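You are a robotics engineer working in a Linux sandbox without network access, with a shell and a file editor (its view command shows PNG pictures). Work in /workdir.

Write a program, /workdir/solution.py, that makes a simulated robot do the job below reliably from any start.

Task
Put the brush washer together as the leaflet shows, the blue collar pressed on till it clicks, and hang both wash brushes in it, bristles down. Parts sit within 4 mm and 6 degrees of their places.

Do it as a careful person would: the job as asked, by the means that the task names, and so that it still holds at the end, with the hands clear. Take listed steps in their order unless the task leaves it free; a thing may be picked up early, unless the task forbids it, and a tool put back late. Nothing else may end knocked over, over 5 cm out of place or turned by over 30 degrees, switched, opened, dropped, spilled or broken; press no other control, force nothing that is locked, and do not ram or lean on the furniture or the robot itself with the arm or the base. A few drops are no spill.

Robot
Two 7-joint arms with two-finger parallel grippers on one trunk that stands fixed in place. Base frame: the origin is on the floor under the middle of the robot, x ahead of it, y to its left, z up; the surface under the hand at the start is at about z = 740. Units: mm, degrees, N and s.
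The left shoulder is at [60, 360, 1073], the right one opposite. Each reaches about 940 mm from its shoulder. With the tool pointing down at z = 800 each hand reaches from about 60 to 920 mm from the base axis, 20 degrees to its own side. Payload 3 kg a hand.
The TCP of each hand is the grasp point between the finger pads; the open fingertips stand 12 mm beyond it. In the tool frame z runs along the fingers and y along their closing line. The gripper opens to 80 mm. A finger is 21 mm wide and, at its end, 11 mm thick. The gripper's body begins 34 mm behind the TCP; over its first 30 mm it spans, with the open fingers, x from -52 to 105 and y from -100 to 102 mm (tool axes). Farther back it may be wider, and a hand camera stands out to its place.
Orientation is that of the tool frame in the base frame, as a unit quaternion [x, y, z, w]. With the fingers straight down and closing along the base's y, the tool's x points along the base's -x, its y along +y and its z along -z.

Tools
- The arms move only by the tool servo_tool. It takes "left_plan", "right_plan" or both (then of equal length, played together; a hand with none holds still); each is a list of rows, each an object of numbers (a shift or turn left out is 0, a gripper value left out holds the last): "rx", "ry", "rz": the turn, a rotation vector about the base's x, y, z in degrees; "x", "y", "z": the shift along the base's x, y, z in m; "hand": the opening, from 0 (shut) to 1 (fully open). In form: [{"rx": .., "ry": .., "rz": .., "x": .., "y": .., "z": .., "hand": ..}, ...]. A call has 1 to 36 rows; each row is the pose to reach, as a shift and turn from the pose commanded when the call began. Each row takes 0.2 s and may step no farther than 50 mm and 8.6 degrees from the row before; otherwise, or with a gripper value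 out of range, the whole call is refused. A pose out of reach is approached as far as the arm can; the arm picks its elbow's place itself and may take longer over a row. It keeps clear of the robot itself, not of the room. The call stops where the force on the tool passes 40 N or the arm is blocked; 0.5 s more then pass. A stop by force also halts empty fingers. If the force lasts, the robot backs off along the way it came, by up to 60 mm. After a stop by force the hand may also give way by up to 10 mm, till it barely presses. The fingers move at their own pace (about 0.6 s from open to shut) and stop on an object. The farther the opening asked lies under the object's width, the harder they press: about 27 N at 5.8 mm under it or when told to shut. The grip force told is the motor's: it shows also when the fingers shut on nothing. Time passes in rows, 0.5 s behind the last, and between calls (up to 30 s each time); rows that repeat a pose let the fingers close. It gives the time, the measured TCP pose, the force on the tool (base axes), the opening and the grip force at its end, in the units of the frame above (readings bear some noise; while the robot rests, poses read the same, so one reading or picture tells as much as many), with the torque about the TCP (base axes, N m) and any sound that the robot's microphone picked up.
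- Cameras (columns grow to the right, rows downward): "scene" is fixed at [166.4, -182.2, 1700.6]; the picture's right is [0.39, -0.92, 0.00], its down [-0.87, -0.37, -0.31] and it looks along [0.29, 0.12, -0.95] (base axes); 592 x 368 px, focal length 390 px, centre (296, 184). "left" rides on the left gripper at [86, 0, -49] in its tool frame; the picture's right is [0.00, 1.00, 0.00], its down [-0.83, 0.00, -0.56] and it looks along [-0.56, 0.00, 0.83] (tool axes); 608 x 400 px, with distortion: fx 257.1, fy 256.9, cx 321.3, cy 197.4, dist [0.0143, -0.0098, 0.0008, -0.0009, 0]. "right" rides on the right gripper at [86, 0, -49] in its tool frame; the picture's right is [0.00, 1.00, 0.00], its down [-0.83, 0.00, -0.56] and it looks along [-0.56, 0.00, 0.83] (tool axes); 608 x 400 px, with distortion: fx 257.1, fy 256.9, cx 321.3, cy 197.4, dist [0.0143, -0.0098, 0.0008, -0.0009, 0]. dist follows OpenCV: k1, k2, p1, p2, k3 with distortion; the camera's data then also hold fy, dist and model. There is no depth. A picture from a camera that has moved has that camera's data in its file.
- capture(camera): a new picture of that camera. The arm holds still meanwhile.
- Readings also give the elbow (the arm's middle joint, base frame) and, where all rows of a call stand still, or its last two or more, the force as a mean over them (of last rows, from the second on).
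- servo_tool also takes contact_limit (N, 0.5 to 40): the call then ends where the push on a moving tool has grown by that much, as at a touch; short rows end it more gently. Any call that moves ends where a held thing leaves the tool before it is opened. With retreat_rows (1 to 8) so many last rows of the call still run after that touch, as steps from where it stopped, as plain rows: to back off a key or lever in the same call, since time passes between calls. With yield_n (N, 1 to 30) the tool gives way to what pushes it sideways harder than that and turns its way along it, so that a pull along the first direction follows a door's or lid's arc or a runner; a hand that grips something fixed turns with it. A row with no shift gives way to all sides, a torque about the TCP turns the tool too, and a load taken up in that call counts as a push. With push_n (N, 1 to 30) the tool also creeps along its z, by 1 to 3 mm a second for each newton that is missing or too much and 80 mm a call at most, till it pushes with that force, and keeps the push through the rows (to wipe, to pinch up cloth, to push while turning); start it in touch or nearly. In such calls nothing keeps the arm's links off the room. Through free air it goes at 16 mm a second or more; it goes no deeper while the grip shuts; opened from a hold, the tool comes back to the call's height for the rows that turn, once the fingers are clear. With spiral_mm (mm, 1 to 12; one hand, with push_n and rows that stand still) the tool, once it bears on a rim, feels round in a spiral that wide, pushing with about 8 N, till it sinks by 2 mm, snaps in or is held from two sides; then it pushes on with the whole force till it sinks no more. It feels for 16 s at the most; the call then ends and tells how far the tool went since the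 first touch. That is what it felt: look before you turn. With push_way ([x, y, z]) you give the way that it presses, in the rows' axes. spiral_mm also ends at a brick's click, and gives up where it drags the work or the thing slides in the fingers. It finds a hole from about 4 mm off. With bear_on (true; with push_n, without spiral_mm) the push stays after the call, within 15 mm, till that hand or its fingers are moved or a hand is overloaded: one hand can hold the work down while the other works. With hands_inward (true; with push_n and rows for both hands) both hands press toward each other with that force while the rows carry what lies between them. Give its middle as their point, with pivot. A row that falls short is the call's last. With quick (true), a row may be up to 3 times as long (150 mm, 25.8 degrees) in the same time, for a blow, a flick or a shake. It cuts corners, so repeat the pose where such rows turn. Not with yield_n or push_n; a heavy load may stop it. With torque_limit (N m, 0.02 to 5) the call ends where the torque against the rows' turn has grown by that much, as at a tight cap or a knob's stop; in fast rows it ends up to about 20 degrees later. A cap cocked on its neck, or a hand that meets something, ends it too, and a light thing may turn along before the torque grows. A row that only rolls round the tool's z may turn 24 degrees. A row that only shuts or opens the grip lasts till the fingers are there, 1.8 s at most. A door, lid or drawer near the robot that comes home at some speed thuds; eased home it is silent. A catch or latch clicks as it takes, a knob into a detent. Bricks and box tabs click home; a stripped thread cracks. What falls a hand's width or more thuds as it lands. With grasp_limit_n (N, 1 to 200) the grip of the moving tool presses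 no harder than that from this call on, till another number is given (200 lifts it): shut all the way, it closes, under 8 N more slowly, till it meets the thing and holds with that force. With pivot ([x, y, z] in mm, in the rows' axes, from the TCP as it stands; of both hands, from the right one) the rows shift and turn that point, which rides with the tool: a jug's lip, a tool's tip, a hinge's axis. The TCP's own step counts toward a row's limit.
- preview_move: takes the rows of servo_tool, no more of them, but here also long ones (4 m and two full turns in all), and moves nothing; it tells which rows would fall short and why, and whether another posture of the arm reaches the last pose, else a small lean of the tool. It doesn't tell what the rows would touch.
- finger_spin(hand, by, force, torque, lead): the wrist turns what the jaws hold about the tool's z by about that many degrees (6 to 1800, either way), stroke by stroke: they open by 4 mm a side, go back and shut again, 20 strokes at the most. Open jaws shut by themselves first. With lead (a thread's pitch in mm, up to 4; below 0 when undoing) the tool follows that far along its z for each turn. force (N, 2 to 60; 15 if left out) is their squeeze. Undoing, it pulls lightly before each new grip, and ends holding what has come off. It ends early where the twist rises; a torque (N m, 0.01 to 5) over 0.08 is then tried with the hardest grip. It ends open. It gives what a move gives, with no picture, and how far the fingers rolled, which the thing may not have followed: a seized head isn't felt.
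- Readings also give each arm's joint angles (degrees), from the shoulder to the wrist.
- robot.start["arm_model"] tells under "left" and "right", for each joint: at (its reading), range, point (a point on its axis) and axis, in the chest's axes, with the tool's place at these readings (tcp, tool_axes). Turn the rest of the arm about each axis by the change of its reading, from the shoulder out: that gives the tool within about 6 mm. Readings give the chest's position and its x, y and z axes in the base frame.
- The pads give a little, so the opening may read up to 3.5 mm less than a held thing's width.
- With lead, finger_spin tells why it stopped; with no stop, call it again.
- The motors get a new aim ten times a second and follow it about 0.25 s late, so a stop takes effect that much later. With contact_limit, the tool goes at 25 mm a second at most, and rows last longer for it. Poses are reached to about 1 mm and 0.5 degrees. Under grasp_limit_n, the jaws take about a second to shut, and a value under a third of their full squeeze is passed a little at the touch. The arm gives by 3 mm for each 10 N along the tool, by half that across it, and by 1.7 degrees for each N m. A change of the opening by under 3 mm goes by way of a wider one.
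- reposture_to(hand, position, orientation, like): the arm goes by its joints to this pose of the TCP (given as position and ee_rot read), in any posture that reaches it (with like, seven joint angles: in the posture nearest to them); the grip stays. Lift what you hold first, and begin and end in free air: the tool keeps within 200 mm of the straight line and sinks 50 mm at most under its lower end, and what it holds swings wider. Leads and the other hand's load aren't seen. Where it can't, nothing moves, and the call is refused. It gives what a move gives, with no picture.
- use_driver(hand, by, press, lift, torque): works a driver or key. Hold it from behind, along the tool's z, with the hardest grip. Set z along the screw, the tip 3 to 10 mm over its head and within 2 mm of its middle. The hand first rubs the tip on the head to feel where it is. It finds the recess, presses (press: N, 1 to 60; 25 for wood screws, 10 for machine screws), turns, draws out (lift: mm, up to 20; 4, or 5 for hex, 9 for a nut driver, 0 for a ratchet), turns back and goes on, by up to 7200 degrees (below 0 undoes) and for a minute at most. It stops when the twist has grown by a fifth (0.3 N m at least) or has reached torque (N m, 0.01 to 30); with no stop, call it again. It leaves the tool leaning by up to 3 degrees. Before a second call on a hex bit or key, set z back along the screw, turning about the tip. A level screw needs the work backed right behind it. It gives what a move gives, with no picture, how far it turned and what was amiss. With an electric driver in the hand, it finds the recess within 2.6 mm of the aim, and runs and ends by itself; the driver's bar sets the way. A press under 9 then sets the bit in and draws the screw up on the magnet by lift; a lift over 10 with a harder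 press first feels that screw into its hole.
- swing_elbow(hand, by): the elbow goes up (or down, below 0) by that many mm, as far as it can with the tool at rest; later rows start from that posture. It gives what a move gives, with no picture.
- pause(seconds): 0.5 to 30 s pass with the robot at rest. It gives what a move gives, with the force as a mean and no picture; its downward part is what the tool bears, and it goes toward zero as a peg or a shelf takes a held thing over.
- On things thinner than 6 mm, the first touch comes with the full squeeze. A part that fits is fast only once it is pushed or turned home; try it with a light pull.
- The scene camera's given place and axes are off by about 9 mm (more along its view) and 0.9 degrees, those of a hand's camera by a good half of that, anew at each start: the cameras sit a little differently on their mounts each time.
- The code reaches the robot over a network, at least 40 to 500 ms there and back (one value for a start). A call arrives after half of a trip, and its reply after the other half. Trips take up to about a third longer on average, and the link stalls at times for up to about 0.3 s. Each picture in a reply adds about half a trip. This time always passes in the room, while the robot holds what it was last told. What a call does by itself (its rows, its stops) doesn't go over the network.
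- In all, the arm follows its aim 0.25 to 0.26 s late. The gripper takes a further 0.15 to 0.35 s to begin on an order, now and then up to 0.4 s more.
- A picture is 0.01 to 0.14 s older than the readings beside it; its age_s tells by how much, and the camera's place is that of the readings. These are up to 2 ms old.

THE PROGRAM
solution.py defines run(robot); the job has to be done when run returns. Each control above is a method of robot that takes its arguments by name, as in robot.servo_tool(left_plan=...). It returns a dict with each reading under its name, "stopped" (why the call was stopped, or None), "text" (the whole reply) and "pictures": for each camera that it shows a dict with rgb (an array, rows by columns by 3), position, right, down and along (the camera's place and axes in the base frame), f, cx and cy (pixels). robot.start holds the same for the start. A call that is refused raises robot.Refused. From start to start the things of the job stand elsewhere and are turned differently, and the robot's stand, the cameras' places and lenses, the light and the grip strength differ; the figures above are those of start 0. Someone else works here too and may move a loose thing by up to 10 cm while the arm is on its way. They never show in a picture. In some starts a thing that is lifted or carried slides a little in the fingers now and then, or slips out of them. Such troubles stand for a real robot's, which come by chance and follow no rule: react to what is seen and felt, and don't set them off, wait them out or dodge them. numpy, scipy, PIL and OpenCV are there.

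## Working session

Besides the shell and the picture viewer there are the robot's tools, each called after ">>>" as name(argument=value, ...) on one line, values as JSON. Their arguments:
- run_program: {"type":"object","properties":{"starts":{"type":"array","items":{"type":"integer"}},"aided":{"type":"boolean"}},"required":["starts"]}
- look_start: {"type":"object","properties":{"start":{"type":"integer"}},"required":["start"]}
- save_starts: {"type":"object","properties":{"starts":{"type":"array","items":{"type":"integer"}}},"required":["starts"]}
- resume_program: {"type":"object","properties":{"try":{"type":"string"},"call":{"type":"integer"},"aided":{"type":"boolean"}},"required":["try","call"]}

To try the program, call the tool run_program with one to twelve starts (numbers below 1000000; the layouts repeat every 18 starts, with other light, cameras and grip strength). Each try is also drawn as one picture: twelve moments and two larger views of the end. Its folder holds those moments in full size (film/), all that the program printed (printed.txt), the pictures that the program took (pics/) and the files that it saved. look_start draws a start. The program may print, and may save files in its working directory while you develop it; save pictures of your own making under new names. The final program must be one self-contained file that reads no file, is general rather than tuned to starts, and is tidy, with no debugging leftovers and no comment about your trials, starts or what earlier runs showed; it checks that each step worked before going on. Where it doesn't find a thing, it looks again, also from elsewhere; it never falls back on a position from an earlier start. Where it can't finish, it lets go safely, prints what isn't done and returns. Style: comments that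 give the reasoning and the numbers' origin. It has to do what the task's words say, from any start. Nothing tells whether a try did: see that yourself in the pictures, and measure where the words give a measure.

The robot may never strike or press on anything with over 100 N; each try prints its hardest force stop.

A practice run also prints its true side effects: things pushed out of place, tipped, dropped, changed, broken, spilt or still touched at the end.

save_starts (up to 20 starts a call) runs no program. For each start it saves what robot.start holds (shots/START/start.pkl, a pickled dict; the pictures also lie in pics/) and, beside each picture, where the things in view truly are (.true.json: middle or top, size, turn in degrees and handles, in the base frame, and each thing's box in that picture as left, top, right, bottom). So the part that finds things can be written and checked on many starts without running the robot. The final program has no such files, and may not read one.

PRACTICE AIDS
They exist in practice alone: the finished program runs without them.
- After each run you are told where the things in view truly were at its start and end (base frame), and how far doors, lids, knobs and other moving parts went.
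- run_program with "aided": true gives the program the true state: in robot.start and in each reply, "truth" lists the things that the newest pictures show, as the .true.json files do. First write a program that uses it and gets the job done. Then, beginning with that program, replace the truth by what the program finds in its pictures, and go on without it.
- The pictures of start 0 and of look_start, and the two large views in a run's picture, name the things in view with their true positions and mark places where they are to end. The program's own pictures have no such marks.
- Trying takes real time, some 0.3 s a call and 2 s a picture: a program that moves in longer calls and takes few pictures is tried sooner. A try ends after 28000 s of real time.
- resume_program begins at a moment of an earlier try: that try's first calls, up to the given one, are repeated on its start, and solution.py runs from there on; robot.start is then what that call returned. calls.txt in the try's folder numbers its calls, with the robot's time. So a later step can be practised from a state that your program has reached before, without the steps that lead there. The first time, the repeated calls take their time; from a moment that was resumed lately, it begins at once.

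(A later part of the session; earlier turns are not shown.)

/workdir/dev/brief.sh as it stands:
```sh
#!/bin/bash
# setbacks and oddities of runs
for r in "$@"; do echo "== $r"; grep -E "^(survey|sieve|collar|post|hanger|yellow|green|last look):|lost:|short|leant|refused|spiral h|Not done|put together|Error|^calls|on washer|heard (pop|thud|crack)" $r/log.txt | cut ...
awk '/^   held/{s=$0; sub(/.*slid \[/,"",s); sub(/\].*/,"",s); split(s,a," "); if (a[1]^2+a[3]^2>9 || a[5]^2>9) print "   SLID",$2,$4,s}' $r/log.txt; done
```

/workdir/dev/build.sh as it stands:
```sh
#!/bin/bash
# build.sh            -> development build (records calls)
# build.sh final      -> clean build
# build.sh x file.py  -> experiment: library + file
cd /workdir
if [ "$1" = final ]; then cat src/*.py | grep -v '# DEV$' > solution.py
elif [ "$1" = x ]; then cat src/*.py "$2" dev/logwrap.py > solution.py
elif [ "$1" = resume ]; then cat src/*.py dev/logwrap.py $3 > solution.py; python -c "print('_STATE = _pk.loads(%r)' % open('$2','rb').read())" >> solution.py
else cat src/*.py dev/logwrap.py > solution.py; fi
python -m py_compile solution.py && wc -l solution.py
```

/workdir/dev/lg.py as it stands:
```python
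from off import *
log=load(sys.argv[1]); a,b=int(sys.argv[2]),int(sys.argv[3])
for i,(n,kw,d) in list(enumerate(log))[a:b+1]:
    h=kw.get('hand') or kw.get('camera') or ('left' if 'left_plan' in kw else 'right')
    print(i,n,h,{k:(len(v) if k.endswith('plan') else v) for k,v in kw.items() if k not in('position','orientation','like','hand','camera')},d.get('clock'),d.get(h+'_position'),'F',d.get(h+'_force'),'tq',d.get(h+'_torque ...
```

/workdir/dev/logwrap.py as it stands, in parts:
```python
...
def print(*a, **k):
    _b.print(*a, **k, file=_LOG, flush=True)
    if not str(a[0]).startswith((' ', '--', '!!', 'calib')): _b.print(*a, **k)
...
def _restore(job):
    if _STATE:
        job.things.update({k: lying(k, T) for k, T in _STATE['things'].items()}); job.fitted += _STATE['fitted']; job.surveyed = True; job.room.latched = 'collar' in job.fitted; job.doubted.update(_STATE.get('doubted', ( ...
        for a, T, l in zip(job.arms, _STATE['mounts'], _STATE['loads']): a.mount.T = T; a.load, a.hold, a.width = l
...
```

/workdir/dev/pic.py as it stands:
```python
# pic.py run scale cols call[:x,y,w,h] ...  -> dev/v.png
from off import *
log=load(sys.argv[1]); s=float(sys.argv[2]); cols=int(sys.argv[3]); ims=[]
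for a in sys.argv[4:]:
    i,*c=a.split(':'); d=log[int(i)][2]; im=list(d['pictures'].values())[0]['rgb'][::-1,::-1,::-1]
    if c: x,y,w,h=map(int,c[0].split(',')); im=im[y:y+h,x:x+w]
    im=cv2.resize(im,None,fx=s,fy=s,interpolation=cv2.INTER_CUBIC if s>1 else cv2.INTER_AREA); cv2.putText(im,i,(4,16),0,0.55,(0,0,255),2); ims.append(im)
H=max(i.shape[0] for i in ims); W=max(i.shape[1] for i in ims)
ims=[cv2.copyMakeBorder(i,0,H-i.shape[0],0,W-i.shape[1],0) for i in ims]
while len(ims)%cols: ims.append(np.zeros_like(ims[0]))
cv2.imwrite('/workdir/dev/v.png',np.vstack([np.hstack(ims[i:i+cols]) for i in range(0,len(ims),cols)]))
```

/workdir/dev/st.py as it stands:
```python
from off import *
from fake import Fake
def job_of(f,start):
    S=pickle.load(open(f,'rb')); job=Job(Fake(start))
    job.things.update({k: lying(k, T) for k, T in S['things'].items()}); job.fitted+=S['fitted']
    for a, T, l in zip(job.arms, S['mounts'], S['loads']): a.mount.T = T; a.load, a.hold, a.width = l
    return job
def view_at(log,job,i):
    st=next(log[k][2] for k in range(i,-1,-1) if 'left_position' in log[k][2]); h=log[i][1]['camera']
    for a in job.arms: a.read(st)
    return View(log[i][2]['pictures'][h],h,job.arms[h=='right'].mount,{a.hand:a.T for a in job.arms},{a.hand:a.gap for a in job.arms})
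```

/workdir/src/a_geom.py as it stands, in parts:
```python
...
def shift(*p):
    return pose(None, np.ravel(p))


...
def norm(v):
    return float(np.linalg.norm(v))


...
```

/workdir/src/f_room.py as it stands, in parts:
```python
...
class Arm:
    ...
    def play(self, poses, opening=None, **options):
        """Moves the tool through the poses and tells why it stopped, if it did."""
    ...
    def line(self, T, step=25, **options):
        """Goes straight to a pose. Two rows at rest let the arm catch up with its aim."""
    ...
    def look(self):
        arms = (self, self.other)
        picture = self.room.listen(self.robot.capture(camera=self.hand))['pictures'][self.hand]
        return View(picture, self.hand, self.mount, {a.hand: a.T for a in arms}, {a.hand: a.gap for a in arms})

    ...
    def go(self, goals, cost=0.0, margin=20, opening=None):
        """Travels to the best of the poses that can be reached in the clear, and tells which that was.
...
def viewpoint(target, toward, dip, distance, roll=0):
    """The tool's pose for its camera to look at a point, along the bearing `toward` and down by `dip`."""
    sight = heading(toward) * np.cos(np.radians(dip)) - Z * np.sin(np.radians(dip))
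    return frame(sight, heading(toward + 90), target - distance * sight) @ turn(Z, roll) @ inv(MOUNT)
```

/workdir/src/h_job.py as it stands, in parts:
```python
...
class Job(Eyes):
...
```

```bash
cd /workdir; dev/brief.sh runs/020_*; cut -c1-200 runs/020_start43/log.txt | head -40
```

```text
== runs/020_start36
      lost: stopped in row 9 (left hand): the held thing left the tool; the commanded pose is now the measured one 0.1 [517.9   0.5 907.6] {'stopped in row 9 (left hand)'
collar: the collar has slipped out of the fingers
      lost: stopped in row 9 (left hand): the held thing left the tool; the commanded pose is now the measured one 0.1 [510.4 -30.9 903.2] {'stopped in row 9 (left hand)'
collar: the collar has slipped out of the fingers
   on washer collar 0.02 [0.26 2.43 9.82 0.1  3.44 0.16]
The brush washer is put together, with both brushes in it.
calls 245 pictures 98 real 1172 cpu 160
   SLID sieve 0.71 -0.13  0.55 16.8   0.35 -0.06  0.  
== runs/020_start38
The brush washer is put together, with both brushes in it.
calls 192 pictures 75 real 1069 cpu 147
== runs/020_start39
   spiral h 0.4 off [-1.61 -1.47 -0.02  0.1  -0.45 -0.2 ] F [-0.73  0.19  5.98] tq [0.03 0.01 0.  ] gap 18.3 {'the right tool went since the first touch': [0.7, -2.9, -21
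   after spiral h 0.4 off [-0.49 -1.43 -0.01  0.1  -0.45 -0.04] F [-1.2  1.4  0.9] tq [0.02 0.03 0.02] gap 18.3 {'stopped in row 3 (right hand)': "the force on the tool c
The brush washer is put together, with both brushes in it.
calls 210 pictures 89 real 971 cpu 118
== runs/020_start40
      short (4.750757655149426, 0.33565008418205355) {}
post: the post is not where it was
The brush washer is put together, with both brushes in it.
calls 238 pictures 96 real 1228 cpu 187
== runs/020_start41
The brush washer is put together, with both brushes in it.
calls 180 pictures 75 real 946 cpu 121
== runs/020_start42
collar: the right arm has no clear way
      lost: stopped in row 7 (right hand): the held thing left the tool; the commanded pose is now the measured one 0.0 [765.  -60.2 829. ] {'stopped in row 7 (right hand
post: the post has slipped out of the fingers
   spiral h 34.3 off [-0.55  0.91 -0.   -0.44  0.71  0.18] F [-0.16  0.3   7.58] tq [-0.25 -0.12  0.02] gap 9.0 {'the left tool went since the first touch': [-1.7, 0.8, -
   after spiral h 34.6 off [ 2.42  0.4   0.   -0.13 -0.   -0.13] F [-0.9 -0.3  1.3] tq [ 0.02 -0.03  0.03] gap 9.0 {'stopped in row 2 (left hand)': "the force on the tool
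   spiral h 0.6 off [ 1.36 -0.75  0.   -0.32  0.    0.34] F [0.21 0.11 4.82] tq [-0.02  0.03 -0.02] gap 9.0 {'the left tool went since the first touch': [-0.6, 1.6, -34.0
   after spiral h 0.5 off [ 1.26 -1.08  0.   -0.25 -0.05  0.17] F [-0.3  0.   0.8] tq [ 0.    0.04 -0.04] gap 9.0 {'stopped in row 3 (left hand)': "the force on the tool 
The brush washer is put together, with both brushes in it.
calls 227 pictures 92 real 1157 cpu 156
   SLID collar 0.76 -0.21 -0.17  4.29 -0.41 -2.11  0.  
   SLID post 0.78  0.63  0.14 -2.96  0.06 -1.32  0.2 
== runs/020_start43
      heard thud
      lost: stopped in row 14 (left hand): the held thing left the tool; the commanded pose is now the measured one 0.3 [435.6 116.2 944.1] {'heard': 'thud', 'stopped in 
sieve: the sieve has slipped out of the fingers
   on washer sieve 0.35 [-1.1  -1.69 52.84  1.78 -1.74  0.05]
sieve: no grip on the sieve leads to its place
sieve: no grip on the sieve leads to its place
sieve: no grip on the sieve leads to its place
sieve: no grip on the sieve leads to its place
sieve: no grip on the sieve leads to its place
sieve: no grip on the sieve leads to its place
sieve: no grip on the sieve leads to its place
Not done: sieve, collar, post, hanger, yellow, green, last look.
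calls 87 pictures 37 real 823 cpu 186
== runs/020_start44
post: the left arm has no clear way
The brush washer is put together, with both brushes in it.
calls 192 pictures 80 real 1026 cpu 141
== runs/020_start45
post: the hand touched something on its way to the post
post: the post is not where it was
post: the hand touched something on its way to the post
The brush washer is put together, with both brushes in it.
calls 223 pictures 94 real 1165 cpu 157
   SLID post 0.87  2.93 -0.57 -1.87  0.11 -1.24 -0.15
== runs/020_start46
The brush washer is put together, with both brushes in it.
calls 204 pictures 84 real 1080 cpu 129
   SLID post 0.79  3.    0.12  2.13 -0.05  0.06  0.07
== runs/020_start48
      lost: stopped in row 8 (left hand): the held thing left the tool; the commanded pose is now the measured one 0.0 [626.   89.  912.1] {'stopped in row 8 (left hand)'
hanger: the hanger has slipped out of the fingers
hanger: no grip on the hanger leads to its place
The brush washer is put together, with both brushes in it.
calls 228 pictures 91 real 1205 cpu 199
   SLID hanger 0.86 -1.56 -0.31  1.26 -0.03  3.29 -0.21
== runs/020_start52
The brush washer is put together, with both brushes in it.
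calls 187 pictures 80 real 1028 cpu 151
   SLID post 0.74 -3.19 -0.01  0.85  0.02  0.19  0.03
   SLID post 0.70  3.39  0.03 -1.3  -0.04 -0.02 -0.06
-- call 0 clock 0.0 cpu 1 []
      follow right [ 98.  14. -38. 133. -11.  29.  71.] [ 45.  12.  14. 131. -31.  33.  85.] (2.0869224087674523, 0.1931881223644145) False
calibrated 0.71 [array([  2.23,  -4.31, -12.3 ,   0.37,  -0.2 ,   0.09]), array([-3.29, -2.92,  4.78, -0.12,  0.18,  0.11])] [430.52 102.13 751.02] [546.15 129.39 749.74]
   spot collar 0.83 (array([589.64, 345.45, 762.16]), array([0.  , 0.01, 1.  ]))
   spot hanger 0.72 (array([722.58, -60.29, 745.13]), array([-0.15,  0.  ,  0.99]))
   spot yellow 0.75 (array([478.54,  -0.16, 765.28]), array([-1.  ,  0.01,  0.  ]))
   spot green 0.76 (array([477.71, -65.39, 764.84]), array([-1.  ,  0.01,  0.  ]))
   spot sieve 0.70 (array([460.7 , 376.22, 754.9 ]), array([0.08, 0.26, 0.96]))
   spot post 0.72 (array([656.69, 133.99, 763.01]), array([ 0.02,  1.  , -0.01]))
-- call 23 clock 40.8 cpu 47 []
   plan sieve left cost 1.4 grip at [ 0.  0. 77.] along [ 0.  0. -1.] x [-1.  0.  0.]
   there sieve 0.75 moved 0.7 [ 0.02 -0.52  0.41 -0.16  0.14 -0.01]
   there sieve 0.78 moved 0.7 [-0.25 -0.13  0.51 -0.02 -0.15  0.03]
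   gap 11.9 miss [-0.39 -0.42  0.21  0.08  0.1  -0.1 ] [ 0.04 -0.15 -0.22]
      heard thud
      lost: stopped in row 14 (left hand): the held thing left the tool; the commanded pose is now the measured one 0.3 [435.6 116.2 944.1] {'heard': 'thud', 'stopped in row 14 (left hand)': 'the held
sieve: the sieve has slipped out of the fingers
!! setback at call 31 [('left', None, 0.3, array([435.6, 116.2, 944.1])), ('right', None, 80.1, array([ 289. , -557.8, 1090. ]))] {'sieve'}
-- call 32 clock 124.3 cpu 52 []
   in place sieve 0.16
   on washer sieve 0.35 [-1.1  -1.69 52.84  1.78 -1.74  0.05]
   spot sieve 0.78 (array([455.53, 272.22, 786.56]), array([ 0.11,  0.9 , -0.42]))
   seated sieve [ -65.96 -158.95   11.97] tilt 115.1
sieve: no grip on the sieve leads to its place
!! setback at call 48 [('left', None, 79.9, array([ 437.3,  116.4, 1005.4])), ('right', None, 80.1, array([ 289. , -557.8, 1090. ]))] {'sieve'}
-- call 48 clock 185.2 cpu 90 []
   spot sieve 0.75 (array([455.28, 272.37, 786.41]), array([ 0.12,  0.9 , -0.42]))
   seated sieve [ -65.75 -159.15   11.83] tilt 115.1
sieve: no grip on the sieve leads to its place
!! setback at call 54 [('left', None, 79.9, array([ 456.5,  270.6, 1006.1])), ('right', None, 80.1, array([ 289. , -557.8, 1090. ]))] {'sieve'}
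-- call 54 clock 218.7 cpu 106 []
      follow left [ -4. -28.  33. 158.  19.  48.  62.] [ 20. -24.   8. 158.   3.  46.  75.] (0.9783656470951027, 0.30597560120862427) False
   spot sieve 0.74 (array([455.28, 272.21, 786.34]), array([ 0.12,  0.9 , -0.42]))
   seated sieve [ -65.71 -158.99   11.76] tilt 115.1
sieve: no grip on the sieve leads to its place
!! setback at call 61 [('left', None, 79.9, array([ 456.5,  272.3, 1005.9])), ('right', None, 80.1, array([ 289. , -557.8, 1090. ]))] {'sieve'}
-- call 61 clock 249.0 cpu 120 []
   spot sieve 0.76 (array([455.18, 272.36, 786.46]), array([ 0.12,  0.9 , -0.43]))
   seated sieve [ -65.65 -159.16   11.88] tilt 115.2
sieve: no grip on the sieve leads to its place
```

View /workdir/runs/020_start43/film.png

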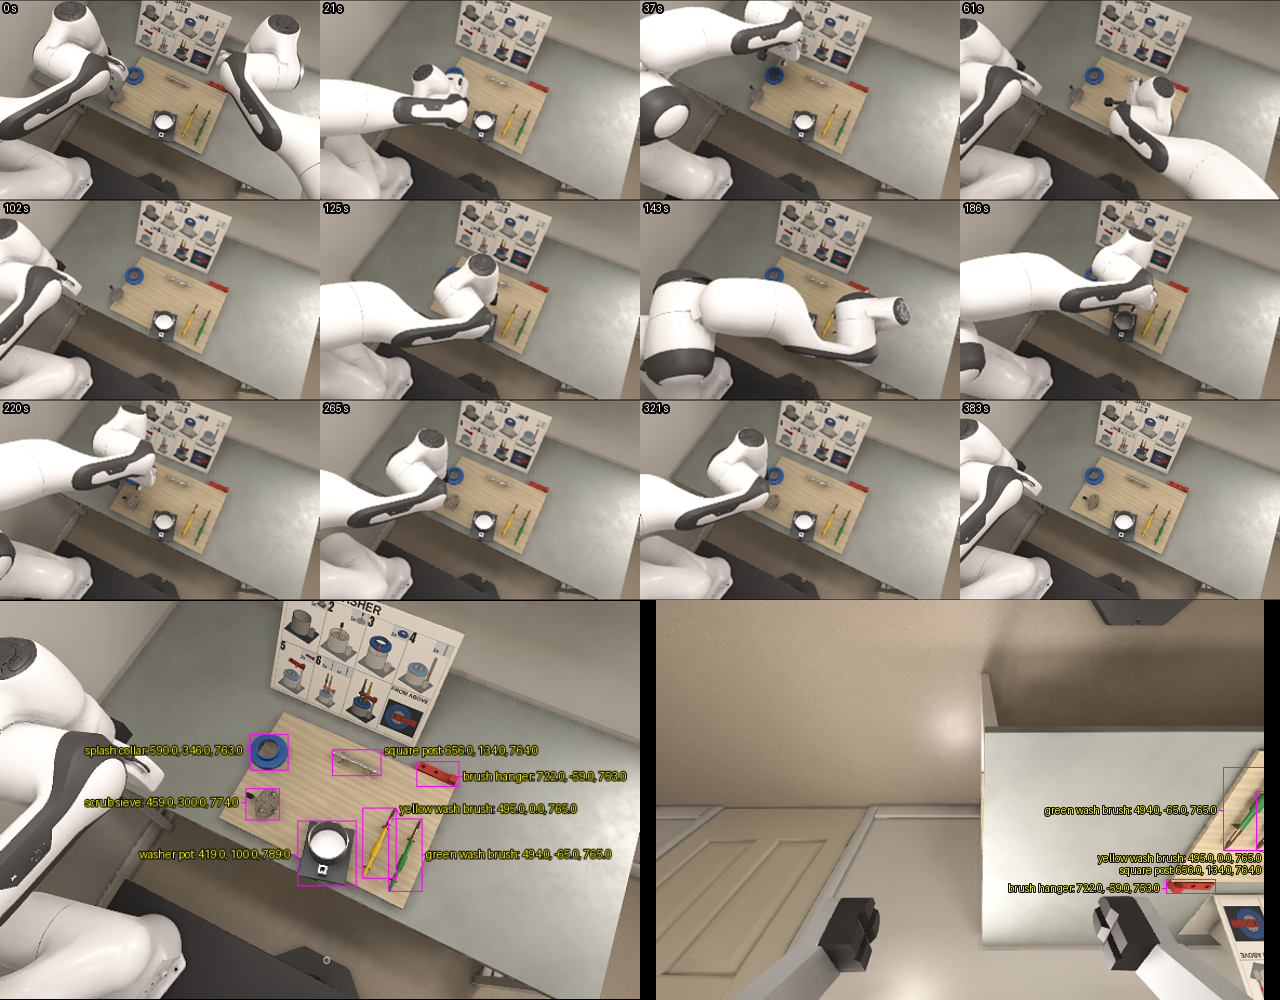

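```bash
cd /workdir; f() { grep -n -B$3 -A$4 "$2" runs/020_start$1/log.txt | cut -c1-175; echo; }; f 48 "hanger: no grip" 8 8; f 44 "no clear way" 5 7;  f 42 "no clear way" 5 6; f 45 "post: " 4 1; f 40 "post: " 5 6
```

```text
65-   spot hanger 0.86 (array([694.43,  23.49, 761.61]), array([ 0.97, -0.26,  0.02]))
66-   seated hanger [-207.08  -25.66 -117.69] tilt 88.9
67-   plan hanger left cost 19.4 grip at [ 0.  4. 27.] along [-0.   -0.97 -0.26] x [ 0.    0.26 -0.97]
68-   plan hanger left cost 12.6 grip at [ 0.  4. 27.] along [-0.   -0.97 -0.26] x [ 0.    0.26 -0.97]
69-   there hanger 0.90 moved 1.8 [ 0.28  1.15 -0.4   1.03 -0.11 -0.31]
70-   there hanger 0.83 moved 0.5 [ 0.14  0.27  0.16 -0.35 -0.03  0.08]
71-   gap 18.7 miss [-0.45 -1.27  0.89  0.06  0.18  0.12] [0.18 0.14 0.04]
72-   spot hanger 0.83 (array([456.42, 319.55, 762.13]), array([ 1.  , -0.  ,  0.01]))
73:hanger: no grip on the hanger leads to its place
74-!! setback at call 129 [('left', None, 79.6, array([ 457.1,  318.9, 1005.3])), ('right', None, 79.6, array([ 290.6, -559.6, 1090. ]))] {'hanger'}
75--- call 129 clock 326.2 cpu 134 ['sieve', 'collar', 'post']
76-   spot hanger 0.83 (array([456.21, 319.44, 762.59]), array([ 1.  , -0.  ,  0.01]))
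77-   seated hanger [ 172.08  -49.56 -116.66] tilt 89.3
78-   plan hanger left cost 10.4 grip at [ 0.  4. 27.] along [-0.   -0.97 -0.26] x [-0.   -0.26  0.97]
79-   there hanger 0.84 moved 1.0 [-0.08 -0.04 -0.03  0.88  0.53 -0.03]
80-   there hanger 0.73 moved 2.6 [ 0.26  1.19  2.06  0.16 -1.31  0.55]
81-   gap 18.6 miss [ 0.22 -0.24 -0.44  0.1  -0.09 -0.07] [ 0.27 -0.2   0.02]

36-   held collar score 0.71 pot 0.69 slid [-0.25 -0.1  -0.22 -0.18 -0.14 -0.  ] off [-0.2   0.07  0.21  0.11  0.04 -0.  ] [0.76 0.76 0.7  0.63]
37-   in place collar 0.72
38-   seated collar [-0.1  -0.21  0.21] tilt 0.2
39--- call 65 clock 168.1 cpu 79 ['sieve', 'collar']
40-   plan post right cost 5.1 grip at [ -5.   0. 120.] along [ 0.84  0.   -0.54] x [-0.54  0.   -0.84]
41:post: the left arm has no clear way
42-!! setback at call 65 [('left', None, 79.8, array([652.5, 144. , 945.8])), ('right', None, 70.7, array([497.9,  54.6, 894.2]))] {'post'}
43--- call 65 clock 168.1 cpu 83 ['sieve', 'collar']
44-   spot post 0.62 (array([613.7 ,  27.9 , 761.74]), array([-0.02,  1.  , -0.01]))
45-   seated post [ -5.81 106.06 -67.72] tilt 90.5
46-   plan post right cost 6.7 grip at [ -7.   0. 120.] along [ 0.87 -0.   -0.48] x [ 0.48 -0.    0.87]
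47-   there post 0.69 moved 1.8 [ 0.26  0.45 -0.96 -0.   -0.76  0.  ]
48-   there post 0.60 moved 1.4 [-0.   -1.17 -0.14 -0.34  0.6  -0.  ]

20-   lowered h 0.9 off [-0.26  0.36  0.    0.16 -0.24  0.  ] F [0.3 0.1 0. ] tq [-0.03  0.    0.01] gap 11.8 {'stopped in row 6 (left hand)': "the force on the tool changed b
21-   in place sieve 0.70
22-   seated sieve [-0.43  0.41  0.54] tilt 0.2
23--- call 43 clock 135.2 cpu 69 ['sieve']
24-   plan collar left cost 3.0 grip at [ 0.  0. 25.] along [ 0.  0. -1.] x [-0.17  0.98  0.  ]
25:collar: the right arm has no clear way
26-!! setback at call 43 [('left', None, 25.1, array([549.6,  21.1, 890.7])), ('right', None, 79.8, array([320.2, -80.2, 961.4]))] {'collar'}
27--- call 43 clock 135.2 cpu 74 ['sieve']
28-      follow left [ 42.  33. -29.  89.  17.  62.  59.] [17. 30.  3. 89. -2. 61. 70.] (0.9541387324906481, 0.39621941594294247) False
29-   spot collar 0.84 (array([782.61, 214.63, 760.35]), array([0.1 , 0.19, 0.98]))
30-   seated collar [267.7  141.21 -70.24] tilt 12.2
31-   plan collar left cost 4.0 grip at [ 0.  0. 25.] along [ 0.  0. -1.] x [-0.94 -0.34  0.  ]

42-   seated collar [-0.18 -0.04  0.17] tilt 0.1
43--- call 76 clock 190.0 cpu 69 ['sieve', 'collar']
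44-   plan post left cost 5.4 grip at [ 7.  0. 86.] along [-0.87  0.   -0.48] x [-0.48  0.    0.87]
45-   there post 0.80 moved 1.4 [ 0.49 -1.23 -0.32 -0.37  0.37 -0.  ]
46:post: the hand touched something on its way to the post
47-!! setback at call 80 [('left', None, 25.9, array([663.3,  89.7, 779. ])), ('right', None, 79.8, array([ 289.2, -559.3, 1089.2]))] {'post'}
--
50-   seated post [-58.49 201.46 -69.44] tilt 89.8
51-   plan post right cost 6.7 grip at [-9.  0. 86.] along [ 0.87 -0.   -0.48] x [ 0.48 -0.    0.87]
52-   there post 0.63 moved 2.5 [-1.65  0.7  -1.72  0.14  0.31  0.01]
53-   there post 0.25 moved 3.8 [-1.05  1.94  2.97  0.83  0.08 -0.  ]
54:post: the post is not where it was
55-!! setback at call 92 [('left', None, 80.1, array([ 320.2,  439.9, 1090.2])), ('right', None, 26.2, array([662.9,  49.4, 771. ]))] {'post'}
--
57-   spot post 0.66 (array([662.12,  67.85, 761.78]), array([0.01, 1.  , 0.02]))
58-   seated post [-58.5  201.06 -68.46] tilt 88.9
59-   plan post left cost 7.5 grip at [ 7.  0. 86.] along [-0.97  0.   -0.26] x [-0.26  0.    0.97]
60-   there post 0.81 moved 3.2 [ 2.76 -0.35 -1.44 -0.23 -1.58 -0.  ]
61:post: the hand touched something on its way to the post
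62-!! setback at call 103 [('left', None, 26.1, array([662. ,  88.9, 776.1])), ('right', None, 26.2, array([ 288.8, -559.6, 1090.5]))] {'post'}

40-   seated collar [-0.5   0.09  0.34] tilt 0.2
41--- call 70 clock 198.8 cpu 88 ['sieve', 'collar']
42-   plan post left cost 7.7 grip at [12.5  0.  86. ] along [-0.87  0.   -0.48] x [-0.48  0.    0.87]
43-   there post 0.57 moved 2.1 [ 0.51 -1.97  0.57 -0.39 -0.54  0.07]
44-   there post 0.47 moved 7.1 [-0.13  7.1  -0.05  3.1   0.15 -0.  ]
45:post: the post is not where it was
46-!! setback at call 75 [('left', None, 25.9, array([706.1, 103.8, 769.6])), ('right', None, 80.2, array([ 286.8, -560.9, 1091.4]))] {'post'}
47--- call 76 clock 218.3 cpu 92 ['sieve', 'collar']
48-   spot post 0.58 (array([705.9 ,  82.98, 763.89]), array([0.04, 1.  , 0.01]))
49-   seated post [172.58  63.72 -66.46] tilt 89.4
50-   plan post left cost 6.2 grip at [  5.  -0. 120.] along [-0.84  0.   -0.54] x [ 0.54 -0.   -0.84]
51-   there post 0.79 moved 1.4 [-0.68  0.22 -0.42 -0.5   0.37 -0.06]
```

```bash
cd /workdir/dev; cat t13.py; export OMP_NUM_THREADS=1; python t13.py 020_start45 9 76 80 left; python lg.py ../runs/020_start45 76 116 | grep -v "^.. capture" | cut -c1-190; grep -E "spot post|there post|gap" ../runs/020_start45/log.txt
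```

```text
from st import *
def chk(run,n,st,call,h):
    log=load('/workdir/runs/'+run); job=job_of(f'/workdir/runs/{run}/state_{st}.pkl',n)
    for a in job.arms: a.read(log[call][2])
    arm=job.arms[h]; B=hand_balls(arm.gap); print(run,call,'T',arm.T[:3,3],'z',arm.T[:3,2],'x',arm.T[:3,0], 'pot', job.things['pot'].T[:3,3])
    for dz in (0,1,2):
      W=carried(B,[arm.T@shift(0,0,dz)])[0]
      for t in job.room.parts():
        g=part_clearance(W[:,None],t); i=g.argmin()
        if g[i]<12: print('  ',dz,t.name,'gap %.1f'%g[i],'ball',B[i], 'nearest skin in tool', apply(inv(arm.T)@t.T,SKIN[t.name])[cdist(apply(t.T,SKIN[t.name]),W[i:i+1,:3]).argmin()])
      g=job.room.clearance(W[:,None],skip=[t.name for t in job.room.parts()]); i=g.argmin(); print('  ',dz,'fixtures %.1f'%g[i],B[i], apply(inv(job.things['board'].T),W[i,:3]))
if __name__=='__main__':
    a=sys.argv[1:]
    for i in range(0,len(a),5): chk(a[i],*map(int,a[i+1:i+5]))
77 servo_tool right {'right_plan': 24} 201.2 [289.2, -559.3, 1089.2] F [0.1, -0.3, 1.0] tq [-0.03, 0.01, 0.02] gap 79.8  
78 servo_tool left {'left_plan': 9} 204.2 [662.8, 111.2, 813.3] F [-0.3, -0.2, 0.6] tq [0.02, 0.01, 0.03] gap 25.9  
80 servo_tool left {'left_plan': 6, 'contact_limit': 6} 207.2 [663.3, 89.7, 779.0] F [0.3, -0.4, 0.9] tq [-0.02, 0.02, 0.01] gap 25.9 stopped in row 5 (left hand): the force on the tool chan
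81 servo_tool left {'left_plan': 7, 'contact_limit': 15} 210.4 [663.6, 116.1, 826.8] F [0.1, 0.2, -0.6] tq [-0.01, -0.01, -0.02] gap 25.9  
82 servo_tool left {'left_plan': 10} 213.6 [596.2, 145.7, 983.5] F [0.7, -0.5, -0.6] tq [0.03, 0.0, 0.0] gap 80.1  
84 servo_tool left {'left_plan': 17} 218.5 [595.8, -12.8, 981.9] F [0.1, -0.3, -0.4] tq [0.03, 0.02, -0.02] gap 80.1  
86 servo_tool left {'left_plan': 11} 222.3 [662.9, 67.6, 1005.6] F [-0.5, 0.2, -0.6] tq [0.01, 0.0, -0.01] gap 80.1  
88 servo_tool left {'left_plan': 17} 232.2 [320.2, 439.9, 1090.2] F [-1.0, -0.3, -0.7] tq [-0.02, 0.02, -0.01] gap 80.1  
89 servo_tool right {'right_plan': 23} 237.9 [661.5, 21.9, 812.7] F [-0.6, 0.1, 0.5] tq [0.01, -0.04, 0.02] gap 26.2  
91 servo_tool right {'right_plan': 6, 'contact_limit': 6} 241.2 [662.9, 49.4, 771.0] F [-0.4, 0.2, 0.1] tq [-0.02, 0.05, 0.01] gap 26.2  
93 servo_tool right {'right_plan': 7, 'contact_limit': 15} 244.7 [664.0, 23.2, 819.4] F [0.0, 0.0, -0.4] tq [0.03, 0.01, 0.02] gap 26.2  
94 servo_tool right {'right_plan': 23} 250.2 [288.8, -559.6, 1090.5] F [1.1, 0.7, 0.8] tq [0.0, -0.06, 0.01] gap 26.2  
95 servo_tool left {'left_plan': 14} 254.2 [598.3, 144.4, 982.5] F [-0.4, -0.1, 1.1] tq [-0.01, 0.03, 0.0] gap 80.1  
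97 servo_tool left {'left_plan': 17} 259.3 [597.7, -11.6, 982.9] F [-0.7, -0.4, 0.4] tq [0.03, -0.04, 0.02] gap 80.1  
99 servo_tool left {'left_plan': 11} 263.1 [665.7, 66.4, 1004.7] F [0.6, -0.6, 0.6] tq [0.0, 0.0, 0.0] gap 80.1  
100 capture left {} None None F None tq None gap None  
101 servo_tool left {'left_plan': 17} 275.6 [662.3, 99.6, 818.8] F [0.4, 0.8, 0.8] tq [0.0, 0.01, 0.0] gap 26.1  
102 capture left {} None None F None tq None gap None  
103 servo_tool left {'left_plan': 7, 'contact_limit': 6} 278.6 [662.0, 88.9, 776.1] F [-0.5, 0.2, 1.1] tq [-0.03, -0.04, 0.0] gap 26.1 stopped in row 6 (left hand): the force on the tool cha
104 servo_tool left {'left_plan': 7, 'contact_limit': 15} 281.9 [662.8, 103.3, 829.3] F [-0.2, -0.1, 0.7] tq [-0.02, 0.01, 0.0] gap 26.1  
105 servo_tool left {'left_plan': 9} 285.2 [595.8, 145.2, 982.1] F [0.2, 0.0, -0.2] tq [0.01, -0.01, -0.01] gap 79.8  
106 capture left {} None None F None tq None gap None  
107 servo_tool left {'left_plan': 17} 290.2 [596.4, -12.3, 982.9] F [0.3, -0.1, 0.7] tq [-0.02, -0.02, 0.01] gap 79.8  
108 capture left {} None None F None tq None gap None  
109 servo_tool left {'left_plan': 11} 294.1 [663.4, 66.6, 1004.7] F [-0.4, 0.1, 0.2] tq [0.03, 0.0, 0.01] gap 79.8  
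110 capture left {} None None F None tq None gap None  
111 servo_tool left {'left_plan': 17} 308.3 [319.9, 439.6, 1090.7] F [-0.5, 0.1, 0.3] tq [0.0, 0.0, 0.03] gap 79.8  
112 servo_tool right {'right_plan': 22} 314.1 [661.8, 18.6, 810.2] F [0.0, 0.3, -0.2] tq [0.01, 0.04, 0.02] gap 26.2  
113 capture right {} None None F None tq None gap None  
114 servo_tool right {'right_plan': 6, 'contact_limit': 6} 317.4 [661.7, 45.8, 771.1] F [0.0, 0.4, -0.7] tq [-0.02, -0.01, 0.06] gap 26.2  
115 capture right {} None None F None tq None gap None  
116 servo_tool right {'right_plan': 4} 319.5 [661.7, 45.8, 771.0] F [0.3, 0.4, 0.2] tq [0.0, 0.0, 0.01] gap 9.1  
   spot post 0.75 (array([662.75,  67.15, 763.12]), array([0.01, 1.  , 0.01]))
   gap 12.0 miss [ 0.26 -0.11 -0.85 -0.19  0.15  0.05] [0.16 0.07 0.19]
   hover h 68.7 off [-0.34  0.33  0.   -0.11  0.18  0.  ] F [-0.09 -0.03 -0.64] tq [-0.02 -0.01  0.02] gap 12.0 {}
   lowered h 0.9 off [ 0.95  0.61  0.   -0.04 -0.29 -0.  ] F [0.4 0.5 0.1] tq [0.02 0.01 0.04] gap 12.0 {'stopped in row 6 (left hand)': "the force on the tool changed by as much as was asked; the commanded pose now lies on the row's line, as far along as the tool got"}
   gap 56.5 miss [-0.14 -0.5   0.32 -0.15 -0.01  0.05] [0.14 0.09 0.07]
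   hover h 10.6 off [ 0.61 -0.49  0.   -0.11 -0.28 -0.  ] F [-0.09  0.12 -0.28] tq [ 0.01  0.   -0.02] gap 56.4 {}
   lowered h -0.1 off [-0.5  -0.61  0.    0.01 -0.06  0.  ] F [-0.8 -1.  -2.9] tq [ 0.01 -0.19  0.03] gap 56.4 {'heard': 'snap', 'stopped in row 4 (left hand)': "the force on the tool changed by as much as was asked; the commanded pose now lies on the row's line, as far along as the tool got"}
   there post 0.80 moved 1.4 [ 0.49 -1.23 -0.32 -0.37  0.37 -0.  ]
   spot post 0.67 (array([662.51,  67.77, 760.8 ]), array([0.01, 1.  , 0.  ]))
   there post 0.63 moved 2.5 [-1.65  0.7  -1.72  0.14  0.31  0.01]
   there post 0.25 moved 3.8 [-1.05  1.94  2.97  0.83  0.08 -0.  ]
   spot post 0.66 (array([662.12,  67.85, 761.78]), array([0.01, 1.  , 0.02]))
   there post 0.81 moved 3.2 [ 2.76 -0.35 -1.44 -0.23 -1.58 -0.  ]
   spot post 0.67 (array([662.17,  67.61, 761.73]), array([0.01, 1.  , 0.02]))
   there post 0.63 moved 1.1 [-0.05  0.71  0.82  0.59  0.07  0.  ]
   there post 0.52 moved 0.4 [ 0.28 -0.03 -0.03 -0.07 -0.27 -0.  ]
   gap 9.1 miss [ 0.05 -0.22 -0.75 -0.1   0.1  -0.12] [ 0.1  -0.08  0.13]
   hover h 37.3 off [-0.19 -0.31  0.    0.19 -0.16  0.07] F [-0.1  -0.26 -0.42] tq [ 0.    0.01 -0.01] gap 9.1 {}
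   lowered h 32.8 off [-0.15  0.08  0.    0.14  0.02  0.14] F [-0.9  0.5  0.8] tq [0.   0.02 0.04] gap 9.1 {'stopped in row 2 (right hand)': "the force on the tool changed by as much as was asked; the commanded pose now lies on the row's line, as far along as the tool got"}
   hover h 37.5 off [-0.67 -1.03  0.   -0.35  0.53 -0.2 ] F [-0.24  0.3  -0.43] tq [ 0.01 -0.02  0.01] gap 9.1 {}
   lowered h 0.5 off [ 0.07  0.07 -0.   -0.   -0.09 -0.23] F [0.3 0.4 1.2] tq [ 0.04 -0.05 -0.02] gap 9.1 {'stopped in row 5 (right hand)': "the force on the tool changed by as much as was asked; the commanded pose now lies on the row's line, as far along as the tool got"}
   gap 18.2 miss [-0.27  0.12 -0.05 -0.07  0.27 -0.11] [0.06 0.02 0.05]
   hover h 24.9 off [-0.32 -0.1  -0.   -0.09  0.47 -0.24] F [-0.04 -0.02 -0.33] tq [-0.01 -0.02  0.  ] gap 18.2 {}
   lowered h 1.4 off [ 0.66  0.92 -0.    0.1  -0.31  0.23] F [ 0.4 -0.1  0.1] tq [-0.05  0.    0.  ] gap 18.2 {'stopped in row 5 (left hand)': "the force on the tool changed by as much as was asked; the commanded pose now lies on the row's line, as far along as the tool got"}
   pressed h 1.4 off [ 1.04  1.1  -0.    0.33 -0.29  0.23] F [-1.   1.2  1.4] tq [ 0.    0.01 -0.01] gap 18.2 {'stopped in row 7 (left hand)': "the force on the tool changed by as much as was asked; the commanded pose now lies on the row's line, as far along as the tool got"}
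   gap 12.9 miss [-0.75 -0.96 -0.14  0.63  0.39  0.06] [-0.02  1.88  0.45]
   hover h 102.7 off [-0.57 -0.56  0.   -0.29  0.24  0.  ] F [-0.2   0.13 -0.12] tq [0.01 0.   0.  ] gap 12.9 {}
   lowered h 0.1 off [ 0.72 -0.58  0.    0.16 -0.31  0.  ] F [0.9 0.2 1.4] tq [-0.03 -0.01 -0.02] gap 12.9 {'stopped in row 8 (left hand)': "the force on the tool changed by as much as was asked; the commanded pose now lies on the row's line, as far along as the tool got"}
   gap 13.1 miss [ 0.14 -0.42  0.06 -0.19  0.44 -0.25] [-0.2   2.12  0.37]
   hover h 102.3 off [ 0.31 -0.48  0.   -0.05 -0.17 -0.  ] F [-0.14 -0.04 -0.18] tq [ 0.01 -0.01  0.01] gap 13.0 {}
   lowered h -1.9 off [-0.83  0.72  0.    0.08  0.17 -0.  ] F [0.1  0.47 2.54] tq [-0.02  0.02  0.01] gap 13.0 {}Traceback (most recent call last):
  File "/workdir/dev/t13.py", line 14, in <module>
    for i in range(0,len(a),5): chk(a[i],*map(int,a[i+1:i+5]))
                                ~~~^^^^^^^^^^^^^^^^^^^^^^^^^^^
ValueError: invalid literal for int() with base 10: 'left'
```

```bash
cd /workdir/dev; export OMP_NUM_THREADS=1; python pic.py ../runs/020_start45 0.8 3 79 88 90 92 102 113
```

```text
Traceback (most recent call last):
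  File "/workdir/dev/pic.py", line 5, in <module>
    i,*c=a.split(':'); d=log[int(i)][2]; im=list(d['pictures'].values())[0]['rgb'][::-1,::-1,::-1]
                                            ~~~~~~~~~~~~~~~~~~~~~~~~~~~~^^^
IndexError: list index out of range
```

```bash
cd /workdir/dev; export OMP_NUM_THREADS=1; python t13.py 020_start45 9 76 80 0 020_start45 9 76 103 0; python pic.py ../runs/020_start45 1 3 79:100,0,400,300 90:100,0,400,300 92:100,0,400,300 102:100,0,400,300 113:100,0,400,300 115:100,0,400,300
```

```text
020_start45 80 T [663.3  89.7 779. ] z [-0.01 -0.47 -0.88] x [ 0.01  0.88 -0.47] pot [465.22 108.62 751.25]
   0 hanger gap 5.9 ball [  7.5  -22.95  -4.     3.  ] nearest skin in tool [ 15.6  -27.17  -5.46]
   0 post gap 7.5 ball [  9.5  -13.95  11.     1.  ] nearest skin in tool [10.34 -5.47  6.97]
   0 fixtures 9.9 [  9.5  -13.95  11.     1.  ] [96.78 30.66 13.59]
   1 hanger gap 6.1 ball [  7.5  -22.95  -4.     3.  ] nearest skin in tool [ 15.6  -27.17  -5.46]
   1 post gap 7.5 ball [  9.5  -13.95  11.     1.  ] nearest skin in tool [10.34 -5.47  6.97]
   1 fixtures 9.9 [  9.5  -13.95  11.     1.  ] [96.78 30.19 12.71]
   2 hanger gap 6.3 ball [  7.5  -22.95  -4.     3.  ] nearest skin in tool [ 15.6  -27.17  -5.46]
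   2 post gap 7.5 ball [  9.5  -13.95  11.     1.  ] nearest skin in tool [10.34 -5.47  6.97]
   2 fixtures 9.9 [  7.5  -15.95   9.     3.  ] [94.78 28.91 14.55]
020_start45 103 T [662.   88.9 776.1] z [-0.01 -0.26 -0.97] x [ 0.01  0.97 -0.26] pot [465.22 108.62 751.25]
   0 hanger gap 5.5 ball [  7.5  -23.05  -4.     3.  ] nearest skin in tool [ 11.89 -30.86  -3.38]
   0 post gap 7.0 ball [-9.5  14.05 11.    1.  ] nearest skin in tool [-8.13  6.01 10.63]
   0 fixtures 6.9 [  9.5  -14.05  11.     1.  ] [95.37 33.06 11.86]
   1 hanger gap 5.6 ball [  7.5  -23.05  -4.     3.  ] nearest skin in tool [ 11.89 -30.86  -3.38]
   1 post gap 7.0 ball [-9.5  14.05 11.    1.  ] nearest skin in tool [-8.13  6.01 10.63]
   1 fixtures 6.8 [  9.5  -14.05  11.     1.  ] [95.36 32.8  10.89]
   2 hanger gap 5.7 ball [  7.5  -23.05  -4.     3.  ] nearest skin in tool [ 11.89 -30.86  -3.38]
   2 post gap 7.0 ball [-9.5  14.05 11.    1.  ] nearest skin in tool [-8.13  6.01 10.63]
   2 fixtures 6.7 [  9.5  -14.05  11.     1.  ] [95.35 32.54  9.92]
```

View /workdir/dev/v.png

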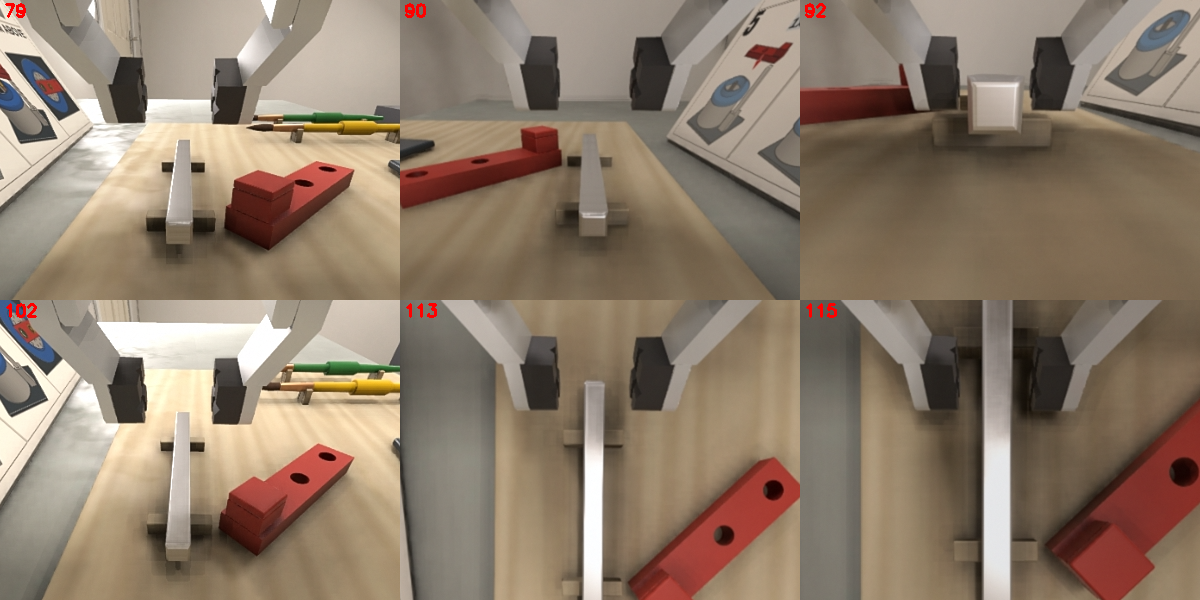

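```bash
cd /workdir/dev; cat x_stop.py | head -30; cat hv.py; cat > x_touch.py <<'E'
def _run(robot):
    job = Job(robot); _restore(job); arm = job.arms[0]
    T = arm.T @ shift(0, 0, 30)
    arm.line(T, contact_limit=6)
    for k in range(30):
        T = T @ shift(0, 0, 1); arm.play([T] * 3)
        print(k, arm.T[:3, 3], 'F', arm.force @ arm.T[:3, :3], 'tq', arm.torque @ arm.T[:3, :3])
        if norm(arm.force) > 6: break
    for toward, dip in ((90, 25), (40, 30), (0, 35)):
        try:
            arm.other.go([viewpoint(arm.T[:3, 3], toward + a, dip, d) for a in (0, 10, -10) for d in (230, 280, 340)], opening=80); arm.other.look()
        except Setback as e: print(e)
E
./build.sh resume runs/020_start45/state_76.pkl dev/x_touch.py
```

```text
_MAXN = 0
Job.leave = lambda self: None
# hv.py run layout state call_own call_other -> overlay of held part and pot
from st import *
def held(run,n,st,calls,zoom=3,box=70):
    log=load('/workdir/runs/'+run); job=job_of(f'/workdir/runs/{run}/state_{st}.pkl',n)
    V=[view_at(log,job,i) for i in calls]; arm=next(a for a in job.arms if a.load)
    it=iter(V); arm.look=arm.other.look=lambda: next(it)
    try: job.see_held(arm)
    except Setback as e: print(e)
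    part=job.things[arm.load]; ims=[]
    for v in V:
      for dots in (0,1):
        im=cv2.resize(v.rgb[:,:,::-1],None,fx=zoom,fy=zoom,interpolation=cv2.INTER_CUBIC)
        for t in job.room.parts() if dots else ():
            if t.name in (arm.load,'pot',BEARER[arm.load]):
                for u in v.outline(t,job.room.parts())[1]: cv2.circle(im,tuple(int(round(a)) for a in (u+0.5)*zoom-0.5),1,(0,255,0) if t is part else (0,0,255),-1)
        c=(v.project(apply(part.T,[(0,0,12)]))[0][0]*zoom).astype(int); b=int(box*zoom); im=cv2.copyMakeBorder(im,b,b,b,b,0)
        c=np.clip(c,0,v.size*zoom); ims.append(im[c[1]:c[1]+2*b,c[0]+b//4:c[0]+b*7//4][::-1,::-1])
    return np.hstack(ims)
if __name__=='__main__':
    a=sys.argv[1:]; cv2.imwrite('v.png',np.vstack([held(a[i],int(a[i+1]),int(a[i+2]),(int(a[i+3]),int(a[i+4]))) for i in range(0,len(a),5)]))
1923 solution.py
```

>>> resume_program(try="020_start45", call=79)

```text
start 45: the program ran to its end; ended at 229 s after 17 calls; force stops 0; side effects: bw hanger is still touched; picture: runs/021_start45/film.png
truly, at the start (base frame, mm): washer pot middle [463.0, 98.0, 789.0], turned -101.0 degrees; scrub sieve middle [417.0, 266.0, 793.0], turned 145.0 degrees; square post middle [662.0, 68.0, 764.0], turned -20.0 degrees; brush hanger middle [597.0, 83.0, 764.0], turned 43.0 degrees; green wash brush middle [500.0, -131.0, 765.0], turned -91.0 degrees; yellow wash brush middle [501.0, -66.0, 765.0], turned -91.0 degrees; splash collar middle [621.0, 309.0, 763.0], turned 50.0 degrees; brush washer board middle [552.0, 64.0, 753.0], turned -91.0 degrees; brush washer leaflet middle [871.0, 30.0, 873.0], turned -84.0 degrees
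truly, at the end (base frame, mm): washer pot middle [463.0, 99.0, 789.0], turned -101.0 degrees; scrub sieve middle [466.0, 110.0, 805.0], turned 133.0 degrees; square post middle [662.0, 68.0, 764.0], turned -97.0 degrees; brush hanger middle [597.0, 82.0, 764.0], turned 43.0 degrees; green wash brush middle [500.0, -131.0, 765.0], turned -91.0 degrees; yellow wash brush middle [501.0, -66.0, 765.0], turned -91.0 degrees; splash collar middle [465.0, 110.0, 832.0], turned 3.0 degrees; brush washer board middle [552.0, 64.0, 753.0], turned -91.0 degrees; brush washer leaflet middle [871.0, 30.0, 873.0], turned -84.0 degrees
0 [663.6  96.7 786.1] F [-0.07  0.07 -0.1 ] tq [0.03 0.01 0.01]
1 [663.8  95.1 785.3] F [ 0.06 -0.19  0.27] tq [ 0.01 -0.    0.  ]
2 [663.   95.5 785.2] F [0.09 0.21 0.05] tq [ 0.02 -0.01 -0.02]
3 [663.8  95.1 782.9] F [-0.18 -0.03  0.21] tq [-0.01 -0.02 -0.02]
4 [663.8  95.1 782.9] F [ 0.08  0.07 -0.08] tq [ 0.02  0.01 -0.02]
5 [663.7  93.3 781.9] F [-0.31 -0.12  0.16] tq [-0.02  0.01  0.03]
6 [663.   93.1 781. ] F [0.24 0.05 0.18] tq [-0.01  0.02 -0.  ]
7 [663.1  92.9 779.7] F [-0.47  0.27 -0.06] tq [-0.   -0.    0.01]
8 [664.   92.7 779.3] F [-0.2   0.01 -0.34] tq [ 0.04  0.   -0.01]
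9 [663.7  92.3 779.2] F [-0.54  0.52 -2.42] tq [ 0.1   0.03 -0.01]
10 [663.8  92.2 779.2] F [-1.58  0.41 -4.69] tq [ 0.13  0.04 -0.04]
11 [664.1  91.  779. ] F [ -3.34  -0.28 -10.62] tq [ 0.34  0.13 -0.13]
the right arm has no clear way
calls 18 pictures 2 real 34 cpu 2
```

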